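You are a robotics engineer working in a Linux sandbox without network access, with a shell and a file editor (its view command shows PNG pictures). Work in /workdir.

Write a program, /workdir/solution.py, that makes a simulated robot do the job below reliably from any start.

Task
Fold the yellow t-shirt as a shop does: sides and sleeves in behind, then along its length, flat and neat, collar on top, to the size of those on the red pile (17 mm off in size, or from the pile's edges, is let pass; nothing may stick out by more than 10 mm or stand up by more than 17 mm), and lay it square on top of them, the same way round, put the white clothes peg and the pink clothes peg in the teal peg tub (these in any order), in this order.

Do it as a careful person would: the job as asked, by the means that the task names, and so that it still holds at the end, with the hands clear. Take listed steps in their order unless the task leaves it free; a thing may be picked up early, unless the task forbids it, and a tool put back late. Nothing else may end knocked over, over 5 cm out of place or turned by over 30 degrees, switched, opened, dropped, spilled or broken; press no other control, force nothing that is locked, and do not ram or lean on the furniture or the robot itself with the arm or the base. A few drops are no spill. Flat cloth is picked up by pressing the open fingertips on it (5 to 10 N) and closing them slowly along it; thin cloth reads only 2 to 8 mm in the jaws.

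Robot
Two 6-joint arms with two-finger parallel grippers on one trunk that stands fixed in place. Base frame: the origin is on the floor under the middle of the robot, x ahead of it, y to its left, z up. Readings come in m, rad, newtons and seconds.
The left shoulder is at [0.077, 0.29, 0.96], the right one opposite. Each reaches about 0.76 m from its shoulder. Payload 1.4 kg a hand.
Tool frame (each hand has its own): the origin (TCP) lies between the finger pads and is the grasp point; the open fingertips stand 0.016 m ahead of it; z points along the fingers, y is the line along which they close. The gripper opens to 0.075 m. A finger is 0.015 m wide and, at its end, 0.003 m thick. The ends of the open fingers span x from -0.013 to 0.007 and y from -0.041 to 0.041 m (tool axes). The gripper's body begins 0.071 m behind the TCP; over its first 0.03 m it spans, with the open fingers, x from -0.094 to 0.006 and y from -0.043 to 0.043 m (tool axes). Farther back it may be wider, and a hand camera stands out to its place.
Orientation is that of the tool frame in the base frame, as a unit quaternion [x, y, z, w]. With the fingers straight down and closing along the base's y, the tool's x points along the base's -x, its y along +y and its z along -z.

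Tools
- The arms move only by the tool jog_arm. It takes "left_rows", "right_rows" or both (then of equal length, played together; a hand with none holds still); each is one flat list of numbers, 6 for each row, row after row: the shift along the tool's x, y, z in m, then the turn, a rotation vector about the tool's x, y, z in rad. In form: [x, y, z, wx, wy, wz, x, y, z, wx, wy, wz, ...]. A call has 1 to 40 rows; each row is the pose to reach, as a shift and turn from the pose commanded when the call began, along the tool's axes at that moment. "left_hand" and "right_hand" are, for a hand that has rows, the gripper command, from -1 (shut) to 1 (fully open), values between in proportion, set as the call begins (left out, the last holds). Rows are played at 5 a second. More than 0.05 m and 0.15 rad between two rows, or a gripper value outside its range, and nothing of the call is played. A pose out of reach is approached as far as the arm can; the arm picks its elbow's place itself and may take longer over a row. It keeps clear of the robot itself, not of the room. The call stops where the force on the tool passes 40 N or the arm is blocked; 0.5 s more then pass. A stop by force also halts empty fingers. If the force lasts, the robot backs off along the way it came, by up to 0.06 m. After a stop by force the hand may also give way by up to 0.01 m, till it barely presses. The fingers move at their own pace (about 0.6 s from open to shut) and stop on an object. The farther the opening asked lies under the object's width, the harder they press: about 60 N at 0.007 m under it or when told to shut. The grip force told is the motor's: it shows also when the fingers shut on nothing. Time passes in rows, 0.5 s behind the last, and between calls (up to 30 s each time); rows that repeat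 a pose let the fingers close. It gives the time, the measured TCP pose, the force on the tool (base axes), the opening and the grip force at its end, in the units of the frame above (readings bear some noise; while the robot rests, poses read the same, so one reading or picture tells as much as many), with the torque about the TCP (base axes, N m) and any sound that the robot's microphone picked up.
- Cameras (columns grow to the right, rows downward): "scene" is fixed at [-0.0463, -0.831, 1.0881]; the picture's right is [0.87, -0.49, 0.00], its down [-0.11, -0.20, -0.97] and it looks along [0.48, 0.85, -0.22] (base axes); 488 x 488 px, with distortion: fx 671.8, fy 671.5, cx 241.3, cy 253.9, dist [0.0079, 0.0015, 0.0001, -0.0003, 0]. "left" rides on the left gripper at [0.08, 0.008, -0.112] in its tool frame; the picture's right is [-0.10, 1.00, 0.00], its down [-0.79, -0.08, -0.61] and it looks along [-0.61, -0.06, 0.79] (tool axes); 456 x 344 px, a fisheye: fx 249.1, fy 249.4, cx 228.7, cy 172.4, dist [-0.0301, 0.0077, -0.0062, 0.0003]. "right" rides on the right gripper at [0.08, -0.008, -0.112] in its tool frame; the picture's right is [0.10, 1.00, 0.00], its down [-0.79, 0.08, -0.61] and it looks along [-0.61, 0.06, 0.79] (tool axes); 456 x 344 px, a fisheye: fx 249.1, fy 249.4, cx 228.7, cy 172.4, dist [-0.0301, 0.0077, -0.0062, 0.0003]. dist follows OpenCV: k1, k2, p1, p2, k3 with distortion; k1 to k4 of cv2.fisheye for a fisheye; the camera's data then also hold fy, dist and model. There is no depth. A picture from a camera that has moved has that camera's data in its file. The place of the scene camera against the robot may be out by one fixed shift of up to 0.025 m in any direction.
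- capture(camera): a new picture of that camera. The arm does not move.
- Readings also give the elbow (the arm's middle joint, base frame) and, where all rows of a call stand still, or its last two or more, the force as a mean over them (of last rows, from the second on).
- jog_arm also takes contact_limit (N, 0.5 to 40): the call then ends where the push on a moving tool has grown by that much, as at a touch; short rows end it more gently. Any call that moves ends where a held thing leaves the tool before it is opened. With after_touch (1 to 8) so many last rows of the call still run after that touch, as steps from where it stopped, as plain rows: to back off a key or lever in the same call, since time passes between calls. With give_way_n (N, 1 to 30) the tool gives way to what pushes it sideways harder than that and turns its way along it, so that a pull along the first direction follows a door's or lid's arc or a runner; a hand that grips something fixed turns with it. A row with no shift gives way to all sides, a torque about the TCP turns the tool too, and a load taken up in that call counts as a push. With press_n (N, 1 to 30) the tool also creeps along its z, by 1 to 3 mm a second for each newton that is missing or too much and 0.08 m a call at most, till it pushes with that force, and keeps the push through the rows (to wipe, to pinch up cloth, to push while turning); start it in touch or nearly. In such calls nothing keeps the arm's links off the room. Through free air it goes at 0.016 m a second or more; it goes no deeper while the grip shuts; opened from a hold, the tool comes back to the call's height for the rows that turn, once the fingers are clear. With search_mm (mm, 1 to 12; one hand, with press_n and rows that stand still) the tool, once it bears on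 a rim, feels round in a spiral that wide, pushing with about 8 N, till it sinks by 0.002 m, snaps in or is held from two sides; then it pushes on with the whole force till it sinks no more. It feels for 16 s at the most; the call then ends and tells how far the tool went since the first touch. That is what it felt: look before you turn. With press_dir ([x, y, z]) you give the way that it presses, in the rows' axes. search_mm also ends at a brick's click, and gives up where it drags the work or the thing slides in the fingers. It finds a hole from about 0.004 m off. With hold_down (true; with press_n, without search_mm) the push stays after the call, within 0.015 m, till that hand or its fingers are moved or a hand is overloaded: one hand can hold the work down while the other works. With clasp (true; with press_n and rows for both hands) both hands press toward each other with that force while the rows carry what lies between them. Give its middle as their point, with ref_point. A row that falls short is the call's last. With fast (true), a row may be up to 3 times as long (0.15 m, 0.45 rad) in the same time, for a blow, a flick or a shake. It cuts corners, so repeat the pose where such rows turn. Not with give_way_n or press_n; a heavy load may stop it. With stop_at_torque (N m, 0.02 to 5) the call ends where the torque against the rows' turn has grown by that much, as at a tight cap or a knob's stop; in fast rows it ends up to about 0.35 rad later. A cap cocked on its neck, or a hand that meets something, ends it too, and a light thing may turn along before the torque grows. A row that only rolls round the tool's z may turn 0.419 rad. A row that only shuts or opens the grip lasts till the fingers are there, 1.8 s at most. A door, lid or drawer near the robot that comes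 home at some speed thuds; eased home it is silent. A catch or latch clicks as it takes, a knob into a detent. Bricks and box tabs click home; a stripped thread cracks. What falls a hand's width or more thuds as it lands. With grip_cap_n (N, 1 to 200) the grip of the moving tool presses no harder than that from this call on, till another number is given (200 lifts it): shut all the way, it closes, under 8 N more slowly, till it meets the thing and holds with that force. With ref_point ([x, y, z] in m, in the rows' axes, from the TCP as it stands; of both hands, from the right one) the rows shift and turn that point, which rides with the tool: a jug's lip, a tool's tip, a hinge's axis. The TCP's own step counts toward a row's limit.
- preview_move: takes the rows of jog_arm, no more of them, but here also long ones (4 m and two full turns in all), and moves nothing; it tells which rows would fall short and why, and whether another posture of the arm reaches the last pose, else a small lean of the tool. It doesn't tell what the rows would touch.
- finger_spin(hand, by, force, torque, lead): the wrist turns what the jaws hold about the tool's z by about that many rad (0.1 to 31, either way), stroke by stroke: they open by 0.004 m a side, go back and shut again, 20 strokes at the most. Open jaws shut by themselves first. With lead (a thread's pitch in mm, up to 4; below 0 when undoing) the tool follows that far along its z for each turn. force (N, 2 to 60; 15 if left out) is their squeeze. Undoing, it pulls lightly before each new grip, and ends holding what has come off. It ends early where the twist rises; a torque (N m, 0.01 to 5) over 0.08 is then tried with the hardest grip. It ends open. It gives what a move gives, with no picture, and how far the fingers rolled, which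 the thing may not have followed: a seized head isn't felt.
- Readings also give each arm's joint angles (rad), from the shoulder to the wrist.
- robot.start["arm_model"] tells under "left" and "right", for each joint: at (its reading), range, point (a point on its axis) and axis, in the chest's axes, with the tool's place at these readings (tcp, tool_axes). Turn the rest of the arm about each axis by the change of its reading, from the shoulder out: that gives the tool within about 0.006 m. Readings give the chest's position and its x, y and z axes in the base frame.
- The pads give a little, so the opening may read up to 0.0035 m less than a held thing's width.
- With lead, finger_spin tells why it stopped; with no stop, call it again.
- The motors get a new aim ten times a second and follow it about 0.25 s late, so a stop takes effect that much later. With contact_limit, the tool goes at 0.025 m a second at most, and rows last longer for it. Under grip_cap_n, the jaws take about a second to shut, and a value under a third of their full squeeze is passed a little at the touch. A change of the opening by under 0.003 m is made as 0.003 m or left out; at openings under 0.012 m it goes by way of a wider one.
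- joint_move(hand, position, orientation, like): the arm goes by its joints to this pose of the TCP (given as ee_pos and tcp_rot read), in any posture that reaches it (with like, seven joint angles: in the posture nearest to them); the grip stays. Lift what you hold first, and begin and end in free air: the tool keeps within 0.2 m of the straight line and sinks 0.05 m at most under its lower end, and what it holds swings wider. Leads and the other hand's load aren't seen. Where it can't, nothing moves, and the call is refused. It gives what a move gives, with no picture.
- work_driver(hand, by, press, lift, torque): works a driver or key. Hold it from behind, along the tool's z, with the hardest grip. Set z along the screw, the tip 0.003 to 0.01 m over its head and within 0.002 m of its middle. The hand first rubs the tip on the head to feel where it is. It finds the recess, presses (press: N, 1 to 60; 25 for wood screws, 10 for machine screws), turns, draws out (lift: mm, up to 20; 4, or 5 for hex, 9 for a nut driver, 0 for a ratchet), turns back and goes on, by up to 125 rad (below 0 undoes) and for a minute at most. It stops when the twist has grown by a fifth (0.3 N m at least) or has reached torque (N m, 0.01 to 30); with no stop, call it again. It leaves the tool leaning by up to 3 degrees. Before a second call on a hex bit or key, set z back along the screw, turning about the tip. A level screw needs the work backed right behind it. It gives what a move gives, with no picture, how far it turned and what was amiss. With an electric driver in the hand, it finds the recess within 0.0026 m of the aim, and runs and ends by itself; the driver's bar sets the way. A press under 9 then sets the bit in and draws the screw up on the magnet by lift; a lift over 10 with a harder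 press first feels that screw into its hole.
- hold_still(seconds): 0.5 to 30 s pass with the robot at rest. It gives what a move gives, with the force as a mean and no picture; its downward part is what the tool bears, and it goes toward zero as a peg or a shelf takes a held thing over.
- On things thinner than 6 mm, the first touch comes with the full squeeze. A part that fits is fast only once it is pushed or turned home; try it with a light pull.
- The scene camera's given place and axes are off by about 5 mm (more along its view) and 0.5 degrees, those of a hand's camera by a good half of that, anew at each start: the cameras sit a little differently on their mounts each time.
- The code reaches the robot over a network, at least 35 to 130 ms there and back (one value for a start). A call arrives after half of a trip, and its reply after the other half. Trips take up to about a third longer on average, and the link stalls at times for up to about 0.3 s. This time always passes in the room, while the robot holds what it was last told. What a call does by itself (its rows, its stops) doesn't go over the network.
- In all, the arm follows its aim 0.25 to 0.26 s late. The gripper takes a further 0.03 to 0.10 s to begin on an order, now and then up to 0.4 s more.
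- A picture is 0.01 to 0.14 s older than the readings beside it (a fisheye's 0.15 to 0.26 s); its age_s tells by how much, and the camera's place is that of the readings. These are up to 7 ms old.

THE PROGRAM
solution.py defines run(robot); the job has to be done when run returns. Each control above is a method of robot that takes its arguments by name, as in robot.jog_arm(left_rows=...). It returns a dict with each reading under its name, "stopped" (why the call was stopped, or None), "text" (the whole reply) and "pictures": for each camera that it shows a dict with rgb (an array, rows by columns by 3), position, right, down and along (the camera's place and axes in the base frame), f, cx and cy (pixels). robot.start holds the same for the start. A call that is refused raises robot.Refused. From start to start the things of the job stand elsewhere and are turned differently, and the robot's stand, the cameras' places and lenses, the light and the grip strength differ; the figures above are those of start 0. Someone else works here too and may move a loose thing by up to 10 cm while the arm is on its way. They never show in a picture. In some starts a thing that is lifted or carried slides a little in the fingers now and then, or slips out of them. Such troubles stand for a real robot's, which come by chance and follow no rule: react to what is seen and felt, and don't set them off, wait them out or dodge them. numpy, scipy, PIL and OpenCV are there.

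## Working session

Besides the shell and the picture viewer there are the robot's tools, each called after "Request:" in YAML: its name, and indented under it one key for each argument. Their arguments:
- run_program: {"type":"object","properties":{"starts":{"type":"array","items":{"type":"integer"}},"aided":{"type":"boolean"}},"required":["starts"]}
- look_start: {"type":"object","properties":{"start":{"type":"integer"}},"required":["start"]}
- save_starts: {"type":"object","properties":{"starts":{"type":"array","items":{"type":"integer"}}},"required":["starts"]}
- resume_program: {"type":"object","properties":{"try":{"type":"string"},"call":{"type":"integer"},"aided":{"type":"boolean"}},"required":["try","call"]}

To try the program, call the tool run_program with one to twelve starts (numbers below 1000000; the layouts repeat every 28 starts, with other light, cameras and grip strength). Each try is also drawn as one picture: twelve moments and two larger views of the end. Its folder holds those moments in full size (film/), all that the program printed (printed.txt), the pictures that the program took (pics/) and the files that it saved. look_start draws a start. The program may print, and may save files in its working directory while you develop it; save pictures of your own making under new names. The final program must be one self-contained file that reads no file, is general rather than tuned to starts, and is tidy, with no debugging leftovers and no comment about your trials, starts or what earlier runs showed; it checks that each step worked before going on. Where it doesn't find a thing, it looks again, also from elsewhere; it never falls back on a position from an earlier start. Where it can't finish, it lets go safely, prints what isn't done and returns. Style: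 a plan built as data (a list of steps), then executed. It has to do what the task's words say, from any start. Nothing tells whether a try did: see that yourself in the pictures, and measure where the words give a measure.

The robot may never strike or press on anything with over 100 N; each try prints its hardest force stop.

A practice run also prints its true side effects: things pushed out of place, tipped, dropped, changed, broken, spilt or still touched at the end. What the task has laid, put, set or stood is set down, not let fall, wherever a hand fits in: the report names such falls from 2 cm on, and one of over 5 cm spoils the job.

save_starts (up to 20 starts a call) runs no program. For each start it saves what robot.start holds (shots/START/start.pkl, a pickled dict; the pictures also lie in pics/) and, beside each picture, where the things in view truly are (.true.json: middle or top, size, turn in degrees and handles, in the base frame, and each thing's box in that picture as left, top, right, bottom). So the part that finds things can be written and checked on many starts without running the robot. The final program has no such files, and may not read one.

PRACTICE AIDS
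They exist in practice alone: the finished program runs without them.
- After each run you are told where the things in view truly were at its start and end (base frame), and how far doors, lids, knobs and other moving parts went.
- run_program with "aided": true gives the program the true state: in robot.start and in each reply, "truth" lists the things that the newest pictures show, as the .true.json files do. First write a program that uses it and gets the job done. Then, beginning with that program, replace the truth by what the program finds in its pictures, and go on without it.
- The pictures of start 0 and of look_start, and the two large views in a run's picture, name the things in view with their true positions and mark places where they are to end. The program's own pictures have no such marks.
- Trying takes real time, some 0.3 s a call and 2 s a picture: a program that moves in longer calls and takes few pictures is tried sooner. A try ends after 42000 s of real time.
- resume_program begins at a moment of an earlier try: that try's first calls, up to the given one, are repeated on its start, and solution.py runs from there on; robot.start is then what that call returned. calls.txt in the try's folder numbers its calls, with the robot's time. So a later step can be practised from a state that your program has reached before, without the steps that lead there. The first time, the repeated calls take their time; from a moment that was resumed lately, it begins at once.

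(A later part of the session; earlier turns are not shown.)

View /workdir/pics/tmp.png

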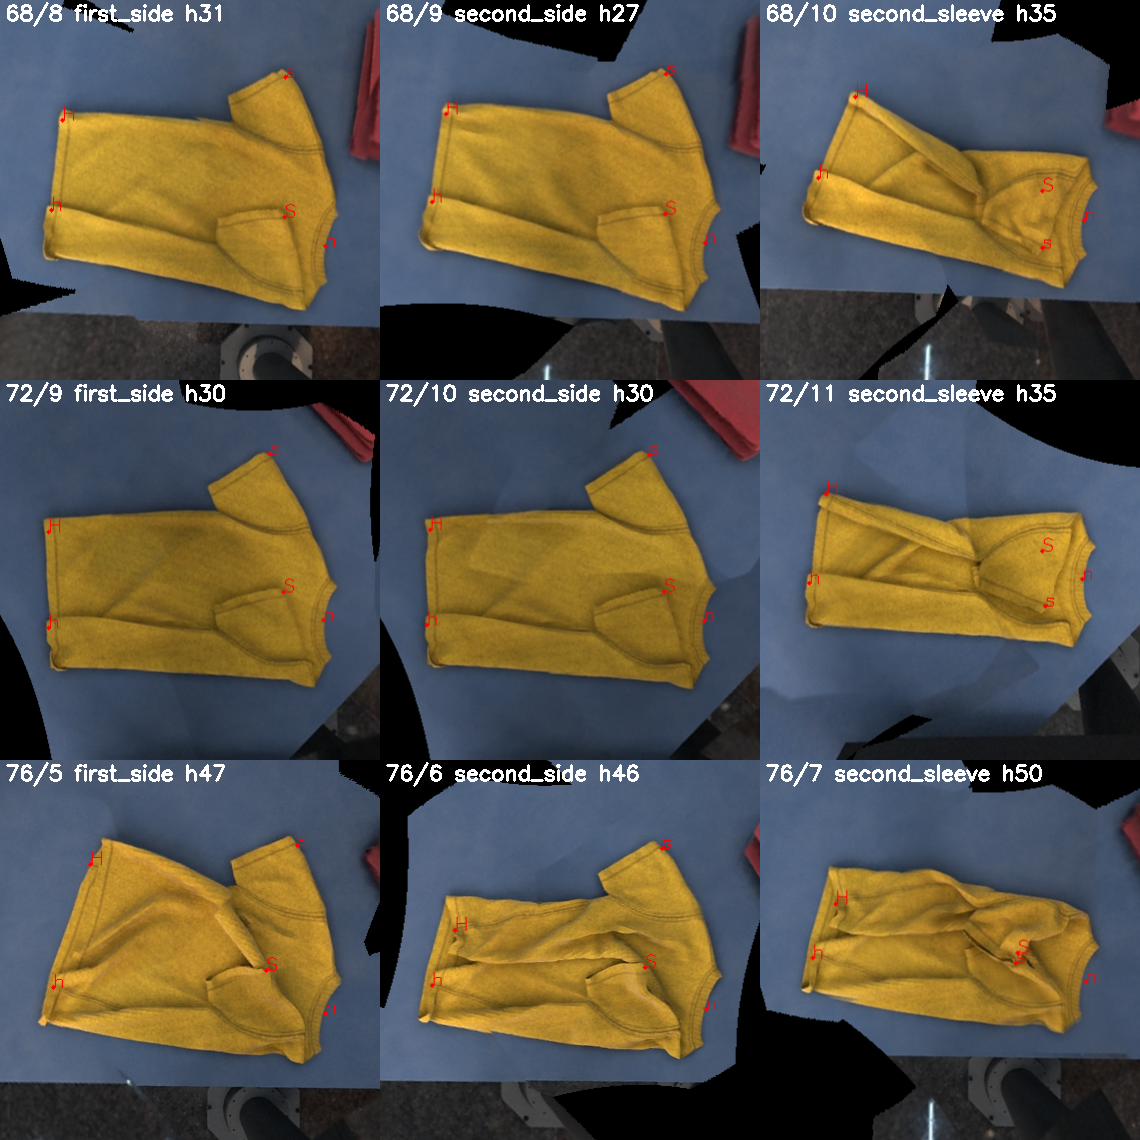

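```bash
cd /workdir && wc -l src/*.py dev/*.py dev/*.sh && cat src/e_planner.py src/h_hands.py
```

```text
   222 src/a_geometry.py
   140 src/b_camera.py
   182 src/c_motion.py
   188 src/d_survey.py
   190 src/e_planner.py
   126 src/f_shapes.py
   113 src/g_scene.py
   101 src/h_hands.py
    79 src/i_sight.py
   145 src/j_spread.py
   114 src/k_fold.py
    33 src/l_stack.py
   105 src/m_pegs.py
    52 src/y_plan.py
    80 dev/ba.py
    30 dev/ba2.py
    28 dev/cam.py
    38 dev/dry.py
    23 dev/e1.py
    13 dev/e2.py
    17 dev/e3.py
     4 dev/e4.py
    13 dev/e5.py
     8 dev/e6.py
     4 dev/e7.py
     8 dev/ed.py
    68 dev/feat.py
    23 dev/hooks.py
    27 dev/kin.py
     9 dev/lay.py
    45 dev/mock.py
    12 dev/mock2.py
    35 dev/off.py
    26 dev/oldhands.py
    18 dev/res.py
     8 dev/rows.py
     7 dev/sheet.py
    22 dev/spyon.py
    52 dev/spyshirt.py
    15 dev/stiff.py
    13 dev/summ.py
    21 dev/x1.py
    16 dev/x10.py
    21 dev/x11.py
    14 dev/x12.py
    22 dev/x13.py
    10 dev/x14.py
     9 dev/x15.py
    15 dev/x16.py
    14 dev/x17.py
    14 dev/x18.py
    20 dev/x2.py
    12 dev/x3.py
     9 dev/x4.py
    21 dev/x5.py
     7 dev/x6.py
    12 dev/x7.py
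    14 dev/x8.py
    13 dev/x9.py
    89 dev/xlib.py
     1 dev/b.sh
    11 dev/build.sh
     3 dev/show.sh
     3 dev/st.sh
     2 dev/v.sh
  2809 total
# ---------------------------------------------------------------- planning the arms' postures

BALLS = np.array([0.02, 0.03, 0.03, 0.05, 0.038, 0.027, 0.016, 0.048, 0.046, 0.06, 0.048, 0.045, 0.05])
TRANSIT_ROWS, HOVER_HEIGHTS = 6, (0.085, 0.05, 0.025, 0.01)
TOUCH_ROW = TRANSIT_ROWS + len(HOVER_HEIGHTS)
OPEN_ROW, HOLD_ROW = TOUCH_ROW + 1, TOUCH_ROW + 2


def bodies(base, q):
    """For many postures at once: the fingertips, the tool's y and z axes, and the centres of the arm's BALLS."""
    swing, lift, bend, tilt, yaw, roll = np.moveaxis(q[..., None], -2, 0)
    out = np.concatenate([np.cos(swing), np.sin(swing), 0 * swing], -1)
    side = out[..., [1, 0, 2]] * [-1, 1, 0]

    def ray(angle):
        return np.sin(angle) * out + np.cos(angle) * UP

    elbow = base + SHOULDER * out + UPPER_ARM * ray(lift)
    knuckle = elbow + FOREARM * ray(lift + bend + FOREARM_BEND)
    back, ahead, under = -ray(lift + bend), ray(lift + bend + tilt), ray(lift + bend + tilt + np.pi / 2)
    wrist = knuckle + WRIST * ahead
    across, z = np.cos(yaw) * side + np.sin(yaw) * ahead, np.cos(yaw) * ahead - np.sin(yaw) * side
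    x, y = np.cos(roll) * under + np.sin(roll) * across, np.cos(roll) * across - np.sin(roll) * under
    tip = wrist + TIP[0] * x + TIP[2] * z
    roots = tip - 0.03 * x - 0.07 * z
    return tip, y, z, np.stack([
        tip - 0.008 * x - 0.035 * z, roots + 0.033 * y, roots - 0.033 * y, wrist + 0.082 * z, wrist + 0.04 * z,
        tip + 0.08 * x - 0.13 * z, tip + 0.035 * x - 0.13 * z, wrist, wrist - 0.045 * under, knuckle,
        knuckle + 0.08 * back, knuckle + 0.16 * back, knuckle + 0.24 * back], -2)


class Block:
    """An upright box that the arms keep clear of."""

    def __init__(self, centre, turn, half, top):
        self.centre, self.turn, self.half, self.top = np.asarray(centre, float), turn, np.asarray(half, float), top

    def beyond(self, places):
        return abs((np.asarray(places)[..., :2] - self.centre) @ rot_z(self.turn)[:2, :2]) - self.half

    def gap(self, places):
        """Signed distance of places (x, y) or points (x, y, z)."""
        over = self.beyond(places)
        if np.shape(places)[-1] == 3:
            over = np.concatenate([over, places[..., 2:] - self.top], -1)
        return norm(np.maximum(over, 0)) + np.minimum(over.max(-1), 0)


TRUNK = [Block((0.0, 0.0), 0.0, (0.158, 0.445), 0.897), Block((0.0, 0.0), 0.0, (0.03, 0.03), 2.0)]


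class Grasp:
    """How the open fingers take hold, and the `least` that they then hold.

    They touch down with `force`, `slide` on over the table, and shut while the hand moves on by `scoop`.
    """

    def __init__(self, opening, force, least, scoop=0.0, slide=0.0):
        self.opening, self.force, self.least, self.scoop, self.slide = opening, force, least, scoop, slide


class Way:
    """Where a hand's fingertips are to be row by row, the direction in which they close, and their lean that way.

    `twist` and `tilt` say by what angle the closing and the pointing may comfortably be off.
    """

    def __init__(self, places, closing=0.0, twist=9.0, lean=0.0, tilt=0.8):
        self.places = np.array(places, float)
        self.closing, self.twist, self.lean, self.tilt = (np.broadcast_to(v, len(self.places)).astype(float)
                                                          for v in (closing, twist, lean, tilt))
        self.pointing = np.c_[(heading(self.closing) * np.sin(self.lean)).T, -np.cos(self.lean)]

    @classmethod
    def like(cls, places, tool):
        """A way on which the hand keeps this orientation."""
        way = cls(places, angle_of(np.cross(UP, tool[:, 0]) if abs(tool[2, 1]) > 0.7 else tool[:, 1]), 0.2, tilt=0.3)
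        way.pointing[:] = tool[:, 2]
        return way

    def with_approach(self, grasp):
        first, inward = np.r_[np.zeros(HOLD_ROW, int), :len(self.places)], heading(self.closing[0])
        way = Way(*(v[first] for v in (self.places, self.closing, self.twist, self.lean, self.tilt)))
        way.places[:HOLD_ROW] -= grasp.scoop * np.r_[inward * np.cos(self.lean[0]), np.sin(self.lean[0])]
        way.places[:OPEN_ROW, :2] -= grasp.slide * inward
        way.places[:TOUCH_ROW, 2] += np.r_[[0.15] * TRANSIT_ROWS, HOVER_HEIGHTS]
        way.twist[:TRANSIT_ROWS] = way.tilt[:TRANSIT_ROWS] = 9.0
        return way


class Course:
    """Joint tracks along the hands' ways that keep within the joints' ranges and clear of everything.

    With a `grasp`, they begin with the approach that it needs.
    """

    def __init__(self, ways, blocks, grasp=None):
        self.arms, self.blocks, self.grasp = list(ways), blocks, grasp
        self.ways = [way.with_approach(grasp) if grasp else way for way in ways.values()]
        self.length, self.row = len(self.ways[0].places), HOLD_ROW if grasp else 0
        rows = np.arange(self.length)[:, None]
        self.bound = (rows >= TRANSIT_ROWS) | (not grasp)
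        self.level = (rows == TOUCH_ROW) & bool(grasp and not grasp.slide)
        self.start = np.concatenate([arm.aim + arm.joint_error(arm.aim) for arm in self.arms])
        guesses = itertools.product(*(self.guesses(arm, way) for arm, way in zip(self.arms, self.ways)))
        rough = min((self.improve(np.hstack(guess), 7) for guess in guesses), key=lambda result: result[0])
        self.cost, q = self.improve(rough[1], 25)
        self.fault = abs(self.strains(q)[0]).max()
        self.sound = self.fault < 5
        self.tracks = {arm: np.array([row - arm.joint_error(row) for row in q[:, 6 * i:6 * i + 6]])
                       for i, arm in enumerate(self.arms)}

    def part(self, rows):
        return {arm: np.array([np.interp(rows, np.arange(self.length), joint) for joint in track.T]).T
                for arm, track in self.tracks.items()}

    def guesses(self, arm, way):
        bearings = np.unwrap([arm.bearing(p) for p in way.places])
        rolls = np.unwrap(bearings + np.pi / 2 - way.closing, period=np.pi) * (way.twist.min() < 3)
        wanted = (rolls.max() + rolls.min()) / 2 if self.grasp else rolls[0] - arm.aim[5]
        rolls -= np.pi * np.round(wanted / np.pi)
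        other = rolls - np.pi * np.sign(rolls.mean() + 1e-9)
        leans = np.clip((arm.distance(way.places) - 0.42) * 3, 0, 1.3) + 3 * np.maximum(way.places[:, 2] - 0.95, 0)
        options = [rolls] + [other] * bool(self.grasp and abs(other).max() < 2.4)
        if self.grasp and self.grasp.slide:
            bearings, leans, options = way.closing, way.lean, [np.full(self.length, -np.pi / 2)]
        for option in options:
            q = np.array([inverse(arm.base, p, tool_frame(bearing, min(lean, 1.7), roll))
                          for p, bearing, lean, roll in zip(way.places, bearings, leans, np.clip(option, -1.9, 1.9))])
            if self.grasp:
                q[:TRANSIT_ROWS] = np.linspace(arm.aim, q[0], TRANSIT_ROWS + 1)[1:]
            yield np.clip(q, JOINT_LOW + 0.1, JOINT_HIGH)

    def strains(self, q):
        """What must hold and what is only wished for, each scaled so that 1 is slight."""
        musts, wishes, balls = [], [], []
        for i, (arm, way) in enumerate(zip(self.arms, self.ways)):
            joints = q[..., 6 * i:6 * i + 6]
            read = joints - arm.error[:6]
            tip, y, z, centres = bodies(arm.base + arm.error[22:25], joints)
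            balls.append(np.stack([centres, bodies(arm.base, read)[3]]))
            hand = balls[-1][..., 1:10, :]
            gaps = [block.gap(hand[0]) for block in self.blocks] + [block.gap(hand[1]) for block in TRUNK]
            gaps = np.min(gaps + [hand[0][..., 2] - TABLE + 0.01, norm(hand[1] - arm.base) - 0.07], 0) - BALLS[1:10]
            musts += [(tip - way.places) * self.bound / 0.001, np.maximum(0.012 - gaps, 0) / 0.002,
                      np.maximum(TABLE + 0.1 - tip[..., 2:], 0) * ~self.bound / 0.005,
                      (read - np.clip(read, JOINT_LOW, JOINT_HIGH)) / 0.005, y[..., 2:] * self.level / 0.015,
                      np.maximum(z[..., 2:] + 0.69, 0) * self.level / 0.01,
                      np.maximum(0.85 - read[..., 2:3], 0) * self.level / 0.06]
            astray = y[..., 0] * np.sin(way.closing) - y[..., 1] * np.cos(way.closing)
            wishes += [np.stack([astray, 0.7 * (y * way.pointing).sum(-1)], -1) / way.twist[:, None],
                       (z - way.pointing) / way.tilt[:, None], np.maximum(1.2 - read[..., 2:3], 0) / 0.35]
        if len(balls) == 2:
            gaps = norm(balls[0][..., None, :] - balls[1][..., None, :, :]) - BALLS - BALLS[:, None]
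            musts.append(np.maximum(0.024 - gaps.min((0, -1)), 0) / 0.003)
        return np.concatenate(musts, -1), np.concatenate(wishes, -1)

    def improve(self, q, rounds):
        """Damped Gauss-Newton on the strains and on the tracks' roughness."""
        count, width = q.shape
        stiffness, damping = 0.2**-2, 30.0

        def cost_of(track):
            steps = np.diff(track, axis=0, prepend=self.start[None])
            return sum((part**2).sum() for part in self.strains(track)) + stiffness * (steps**2).sum()

        cost = cost_of(q)
        for _ in range(rounds):
            strain = np.concatenate(self.strains(q + 1e-5 * np.eye(width + 1, width, -1)[:, None]), -1)
            change = ((strain[1:] - strain[0]) * 1e5).transpose(1, 0, 2)
            steps = np.diff(q, axis=0, prepend=self.start[None], append=q[-1:])
            slope = (change @ strain[0][..., None])[..., 0] - stiffness * np.diff(steps, axis=0)
            squares, bands = change @ change.transpose(0, 2, 1), np.zeros((width + 1, count, width))
            for k in range(width):
                bands[k, :, :width - k] = np.diagonal(squares, k, 1, 2)
            bands[width] = -stiffness
            diagonal = bands[0] + stiffness * np.r_[[2] * (count - 1), 1][:, None]
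            for _ in range(6):
                bands[0] = diagonal + damping
                trial = q - solveh_banded(bands.reshape(width + 1, -1), slope.ravel(), lower=True).reshape(q.shape)
                gain = cost - cost_of(trial)
                damping *= 0.4 if gain > 0 else 8
                if gain > 0:
                    q, cost = trial, cost - gain
                    break
            if gain < 0.02:
                break
        return cost, q


# ---------------------------------------------------------------- taking hold and letting go

HOLDS_CLOTH = 0.0008
PINCH = Grasp(0.036, 7.0, HOLDS_CLOTH, scoop=0.018)


def worry(margin, scale=0.02):
    """A cost that is 1 with no margin left and fades as the margin grows."""
    return np.logaddexp(0, -margin / scale)**2 / np.log(2)**2


def station(place, height, closing, twist, lean=0.0, tilt=0.8):
    return (*place, height, closing, twist, lean, tilt)


def ways_through(stations, step):
    """Ways through stations (x, y, height, closing, twist, lean, tilt); all hands pass their n-th station together."""
    stations = {arm: np.array(rows, float) for arm, rows in stations.items()}
    lengths = np.max([norm(np.diff(rows * [1, 1, 1, 0.06, 0, 0.08, 0], axis=0)) for rows in stations.values()], 0)
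    along = np.r_[0, np.cumsum((lengths + 1e-6) / step)]
    marks = np.linspace(0, along[-1], int(np.ceil(along[-1])) + 1)
    ways = {}
    for arm, rows in stations.items():
        x, y, height, closing, twist, lean, tilt = (np.interp(marks, along, column) for column in rows.T)
        ways[arm] = Way(np.c_[x, y, TABLE + height], closing, twist, lean, tilt)
    return ways


class Hands:
    """Pinches, carries and lets go."""

    def __init__(self, rig, scene):
        self.rig, self.scene = rig, scene

    def plan(self, options, grasp=PINCH, but=None):
        """The course for the first of these sets of ways that the arms can follow, or None."""
        for ways in options:
            course = Course(ways, self.scene.blocks(but), grasp)
            if course.sound:
                return course
        return None

    def take(self, course):
        """Sets the open fingertips down, presses and shuts them; True if each hand then holds enough."""
        rig, arms, grasp = self.rig, course.arms, course.grasp
        rig.rest(*(arm for arm in rig.arms if arm not in arms))
        slide = np.linspace(TOUCH_ROW, OPEN_ROW, 1 + round(grasp.slide / 0.008))
        descent = np.r_[TRANSIT_ROWS + 1:OPEN_ROW, TOUCH_ROW, slide]
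        pushes = grasp.force * np.r_[np.zeros(len(HOVER_HEIGHTS)), 0.4, np.ones(len(slide))]
        press = 0.0 if grasp.slide else grasp.force
        if (rig.play(course.part(np.r_[:TRANSIT_ROWS + 1]), dict.fromkeys(arms, grasp.opening))
                and rig.play(course.part(descent), push=pushes)
                and rig.play(course.part([OPEN_ROW + 0.5]), dict.fromkeys(arms, grasp.opening / 2), press)
                and rig.play(course.part([HOLD_ROW] * 2), dict.fromkeys(arms, 0.0), press)
                and min(arm.width for arm in arms) >= grasp.least):
            for arm in arms:
                arm.holding = True
            return True
        self.let_go(arms, grasp.opening, grasp.slide)
        return False

    def advance(self, course, row):
        """Plays the course forward or backward to this row; False if the robot broke off."""
        rows = np.linspace(course.row, row, abs(row - course.row) + 1).round().astype(int)
        arrived = len(rows) == 1 or self.rig.play(course.part(rows[1:]))
        off = sum(norm(track - arm.read) for arm, track in course.part(rows).items())
        course.row = row if arrived else rows[off.argmin()]
        return arrived

    def follow(self, course, row=-1):
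        """Goes on along the course as long as all hands hold; True if they still do at this row."""
        for _ in range(3):
            arrived = self.advance(course, row % course.length)
            if min(arm.width for arm in course.arms) < HOLDS_CLOTH:
                break
            if arrived:
                return True
        return False

    def set_down(self, course, row, opening):
        """Takes whatever is still held to a row at which the course is low, and lets go there."""
        any(self.advance(course, row % course.length) for _ in range(3))
        self.let_go(course.arms, opening, course.grasp.slide)

    def go(self, ways, jaws=None):
        return self.rig.play(Course(ways, self.scene.blocks(*PEGS)).tracks, jaws)

    def let_go(self, arms, opening, slide=0.0):
        """Opens the fingers and draws them out, first level by `slide`, then along themselves and up."""
        ways = {}
        for arm in arms:
            arm.holding, (p, tool) = False, arm.aimed_pose()
            level = p - np.outer(np.r_[0, 0, 0.015:slide:0.015], unit(tool[:, 2] * [1, 1, 0]))
            away = level[-1] - np.outer([0.006, 0.02, 0.04, 0.05], tool[:, 2]) * (0.2 if slide else 1.0)
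            ways[arm] = Way.like(np.r_[level, away + np.outer([0, 0.002, 0.015, 0.06], UP)], tool)
        self.go(ways, dict.fromkeys(arms, opening))
        for arm in arms:
            if not arm.in_step:
                self.rig.recover(arm)
```

```bash
cd /workdir && cat src/i_sight.py src/j_spread.py
```

```text
# ---------------------------------------------------------------- seeing the shirt

FLANKS = {side: SLOPES[side] + SLEEVES[side] + SIDES[side] for side in (1, -1)}
CORNERS = {side: SIDES[side] + HEMS[side] for side in (1, -1)}
WHOLE_SHIRT = BODY + SLEEVES[1] + SLEEVES[-1]


class Grip:
    """Where the inner finger stands on the cloth, the direction in which the outer one closes, and its leeway."""

    def __init__(self, place, closing, twist):
        self.place, self.closing, self.twist = place, closing, twist


class Sight:
    """The shirt from above: its outline, and where the print on its chest shows."""

    def __init__(self, outline, colours):
        self.outline = outline
        inside = ndimage.binary_erosion(outline.mask, iterations=4)
        self.print = outline.grid.all_places()[ndimage.binary_opening(colours.print & inside)]

    def face_up(self, frame):
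        return (norm(self.print - frame(0.0, 0.283)) < 0.08).sum() * self.outline.grid.cell**2 > 3e-4

    def pose(self):
        """The frame in which the flat shirt explains most of the outline."""
        patterns = (BODY, *FLANKS.values(), CORNERS[1] + CORNERS[-1])
        frames = [frame for pattern in patterns for frame in self.outline.find(pattern, 5)]
        return max(frames, key=lambda frame: self.shows(WHOLE_SHIRT, frame))

    def shows(self, pattern, frame):
        return self.outline.agreement(pattern, frame, 0.008)

    def edge_grip(self, index, twist, depth=0.026):
        """A grip across the rim at one of its points."""
        points = self.outline.points
        along = points[(index + 7) % len(points)] - points[index - 7]
        inward = left_of(unit(along))
        return Grip(points[index] + depth * inward, angle_of(inward), twist)

    def grip_near(self, place, twist):
        return self.edge_grip(norm(self.outline.points - place).argmin(), twist)

    def grip_far_from(self, place):
        return self.edge_grip(norm(self.outline.points - place).argmax(), 0.7, 0.03)


class Eyes:
    """Looks for the shirt where it is expected, and farther afield till all of it is seen."""

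    def __init__(self, rig, scene):
        self.rig, self.scene = rig, scene

    def look(self, height=0.005):
        centre, views = self.scene.shirt.mean(0), []
        places = np.vstack([centre + (self.scene.shirt[k::1 + k] - centre) * share
                            for k, share in enumerate((1.0, 0.75, 0.5, 0.25))])
        for _ in range(5):
            size = norm(places - places.mean(0)).max()
            views += self.rig.look_at(self.rig.by_distance(places.mean(0))[0], places, 1 + min(int(size / 0.11), 3))
            grid = Grid(centre, 0.45, 0.0015)
            image, seen = top_view(views, grid, height)
            colours, everywhere = Colours(image), grid.all_places()
            on_table = self.scene.on_table(everywhere)
            mask = ndimage.binary_opening(colours.shirt & seen & on_table, iterations=2)
            if mask.sum() * grid.cell**2 < 0.004:
                places = everywhere[on_table][::2001]
                continue
            outline = Outline(mask, grid)
            whole = np.r_[outline.points, everywhere[::10, ::10][outline.mask[::10, ::10] > 0]]
            cut = whole[~grid.sample(ndimage.binary_erosion(seen, iterations=5), whole)]
            if not len(cut):
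                self.scene.shirt = (outline.points + 0.03 * outline.normals)[::10]
                return Sight(outline, colours)
            places, centre = disc(cut[len(cut) // 2], 0.1), outline.centre
        raise Trouble("the yellow shirt is not to be seen")


# ---------------------------------------------------------------- spreading the shirt

ALONG, OVERRUN, MOST_LAYS = np.pi / 2, 0.035, 16


class Lay:
    """A way to hang the shirt up and draw it out over the table, along the x of a frame.

    In that frame, `held` tells what each hand holds and `cloth` what the shirt covers in the end. The steps that follow
    need `pinches` (hand, place, closing, twist), `reaches` (hand, place) and `room` (places).
    """

    def __init__(self, held, cloth, pinches, reaches=(), room=()):
        self.hands = {side: np.subtract(place, (OVERRUN, 0.0)) for side, place in held.items()}
        self.pinches, self.reaches, self.room = pinches, reaches, [*room, np.subtract(min(cloth), (0.08, 0.0))]
        self.rim = Line(cloth + cloth[:1], 0.045)
        self.cloth = np.r_[cloth, self.rim.points]
        self.depth = np.mean([place[0] for place in held.values()]) - min(cloth)[0]
        self.travel = np.array([self.depth + 0.05, 0.0])

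    def frames(self, scene, arms):
        """The best places on the table for it, best first."""
        spots = scene.spots(0.0125, np.arange(0, 2 * np.pi, 0.08))
        cost = np.zeros(len(spots.turn))
        for place in self.cloth:
            cost = np.maximum(cost, worry(scene.room(spots(place)) - 0.025, 0.008))
            spots, cost = spots[cost < 30], cost[cost < 30]
        cost += sum(worry(scene.room(spots(place))) for place in self.room)
        cost += sum(worry(arms[side].spare_reach(spots(place), 0.03) - 0.03) for side, place in self.reaches)
        for side, end in self.hands.items():
            for place, height in ((spots(end), 0.0), (spots(end - self.travel), self.depth)):
                cost += worry(arms[side].spare_reach(place, height) - 0.03, 0.01) + worry(TRUNK[0].gap(place) - 0.07)
                cost += worry(scene.things["others"].gap(place) - 0.06)
        for side, place, closing, twist in self.pinches:
            cost += worry(arms[side].spare_pinch(spots(place), spots.turn + closing, twist) - 0.01)
        if len(self.hands) == 2:
            gap = spots(self.hands["left"]) - spots(self.hands["right"])
            cost += worry(gap[:, 1] - 0.1)
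        for _ in range(5 if len(cost) else 0):
            frame = spots[cost.argmin()]
            cost[(norm(spots.origin - frame.origin) < 0.03) & (abs(wrap(spots.turn - frame.turn)) < 0.13)] = np.inf
            yield frame

    def ways(self, grips, frame):
        taken = np.array([grip.place for grip in grips.values()])
        ends = np.array([frame(self.hands[arm.side]) for arm in grips])
        starts = ends - self.travel @ frame.axes
        for i, arm in enumerate(grips):
            starts += arm.within_reach(starts[i], self.depth + 0.03) - starts[i]
        turn = wrap(angle_of(ends[0] - ends[-1]) - angle_of(taken[0] - taken[-1]))
        twist, stations = 0.4 if len(grips) == 2 else 9.0, {}
        for (arm, grip), start, end in zip(grips.items(), starts, ends):
            offsets = grip.place - taken.mean(0), rot_z(-turn)[:2, :2] @ (start - starts.mean(0))
            rows = [station(grip.place, height, grip.closing, grip.twist) for height in (-0.003, 0.05)]
            for share, height in ((0.25, 0.65 * self.depth), (0.6, self.depth + 0.03), (1.0, self.depth + 0.03)):
                place = (1 - share) * taken.mean(0) + share * starts.mean(0)
                place += rot_z(share * turn)[:2, :2] @ ((1 - share) * offsets[0] + share * offsets[1])
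                rows.append(station(place, height, grip.closing + share * turn, twist))
            stations[arm] = rows + [station(place, height, grip.closing + turn, twist) for place, height in
                                    ((start, self.depth - 0.03), (end - 0.12 * frame.across, 0.06),
                                     (end - 0.04 * frame.across, 0.028), (end, 0.012))]
        return ways_through(stations, np.array([25, 48, 48, 48, 30, 40, 22, 11]) / 1000)


def one_hand_lay(side):
    cloth = [(0.0, 0.0), (-0.15, 0.04), (-0.3, 0.08), (-0.45, 0.08), (-0.51, 0.0), (-0.45, -0.08), (-0.3, -0.08),
             (-0.15, -0.04)]
    return Lay({side: (0.02, 0.0)}, cloth,
               [("right", (-0.02, 0.0), 0.0, 1.0)] + [("left", (-0.47, y), 0.0, 0.7) for y in (-0.06, 0.06)])


def diagonal_lay(span):
    cloth = [(0.0, 0.0), (-0.13, 0.02), (-0.22, 0.07), (-0.28, 0.15), (-0.3, 0.25), (-0.295, 0.38), (0.0, span)]
    return Lay({"right": (0.02, 0.0), "left": (0.02, span)}, cloth,
               [("right", (-0.28, 0.23), 0.0, 0.7), ("right", (-0.14, 0.03), 1.0, 0.7), ("left", (0.0, span), 0.0, 2.0)])


def side_lay(shoulder, hem, edge, *needs):
    cloth = [(edge, 0.4), (0.05, 0.437), (-0.05, 0.437), (-0.137, 0.394), (-0.24, 0.311), (-0.159, 0.0), (edge, 0.0)]
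    return Lay({"right": shoulder, "left": hem}, cloth, *needs)


FOLD_LINE = 0.11
BEFORE_FOLDING = [("right", (-FOLD_LINE, 0.39), ALONG, 0.4), ("left", (-FOLD_LINE, 0.012), ALONG, 0.4)]
FOLDING_LAY = side_lay((FOLD_LINE, 0.39), (FOLD_LINE, 0.013), 0.095,
                       [("left", (-0.226, 0.313), 0.6, 0.5), ("left", (-0.147, 0.014), 0.0, 0.9),
                        ("right", (0.08, 0.4), 0.9, 0.4)], [("right", (0.08, 0.14))], [(-0.17, 0.47), (0.11, 0.42)])


class Spreader:
    """Hangs the shirt up and lays it out, again and again, till it lies flat and face up."""

    def __init__(self, rig, scene, hands, eyes):
        self.rig, self.scene, self.hands, self.eyes = rig, scene, hands, eyes
        self.laid = None

    def hang(self, grips, lay):
        """Does one lay; False if the arms cannot reach."""
        if min(arm.spare_pinch(grip.place, 0.0, 2.0) for arm, grip in grips.items()) < -0.05:
            return False
        for frame in lay.frames(self.scene, {arm.side: arm for arm in self.rig.arms}):
            course = self.hands.plan([lay.ways(grips, frame)])
            if course:
                if self.hands.take(course):
                    self.laid = frame if self.hands.follow(course) else None
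                    self.hands.set_down(course, -1, 0.03)
                    self.scene.shirt = frame(lay.rim.widened(0.04))
                return True
        return False

    def moves(self, sight, frame, last):
        """What could be done after the last lay, the most promising first: its name, the grips and the lay."""
        left, right = self.rig.arms
        sides = [side for side in ((1, -1) if sight.face_up(frame) else (-1, 1)) if sight.outline.area > 0.078
                 and max(sight.shows(FLANKS[side], frame), sight.shows(CORNERS[side], frame)) > 0.55]
        for (x, y), side in itertools.product(((0.13, 0.398), (0.09, 0.415), (0.055, 0.43)), sides):
            shoulder = (x, y) if sight.shows(SLOPES[side], frame) > 0.3 else (x + 0.09, y - 0.04)
            grips = {right: sight.grip_near(frame(side * shoulder[0], shoulder[1]), 0.4),
                     left: sight.grip_near(frame(side * 0.19, -0.04), 0.8)}
            span = max(np.hypot(HALF_BODY - x, y) - 0.03, norm(grips[right].place - grips[left].place))
            yield "side", grips, side_lay((0.125, span + 0.01), (0.149, 0.01), 0.15, BEFORE_FOLDING)
        for side in sides:
            yield "end", {left: sight.grip_near(frame(side * CUFF[1][0], CUFF[1][1]), 0.7)}, one_hand_lay("left")
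        far = sight.grip_far_from(self.laid.origin if self.laid else sight.outline.centre)
        ends = sorted([far, sight.grip_far_from(far.place)], key=lambda grip: grip.place[1])
        span = norm(ends[0].place - ends[1].place)
        if last == "end" and span > 0.37:
            yield "ends", {right: ends[0], left: ends[1]}, diagonal_lay(span + 0.02)
        for arm in self.rig.arms:
            for grip in (far, sight.grip_near(arm.base[:2] + (0.35, 0.0), 1.0)):
                yield "end", {arm: grip}, one_hand_lay(arm.side)

    def spread(self):
        last = None
        for _ in range(MOST_LAYS):
            sight = self.eyes.look()
            frame = sight.pose()
            if last == "side" and sight.face_up(frame) and sight.shows(FLANKS[-1] + HEMS[-1] + COLLAR, frame) > 0.7:
                return sight, frame
            last = next((name for name, grips, lay in self.moves(sight, frame, last) if self.hang(grips, lay)), None)
            if last is None:
                raise Trouble("the shirt is out of reach")
        raise Trouble("the shirt could not be spread out")
```

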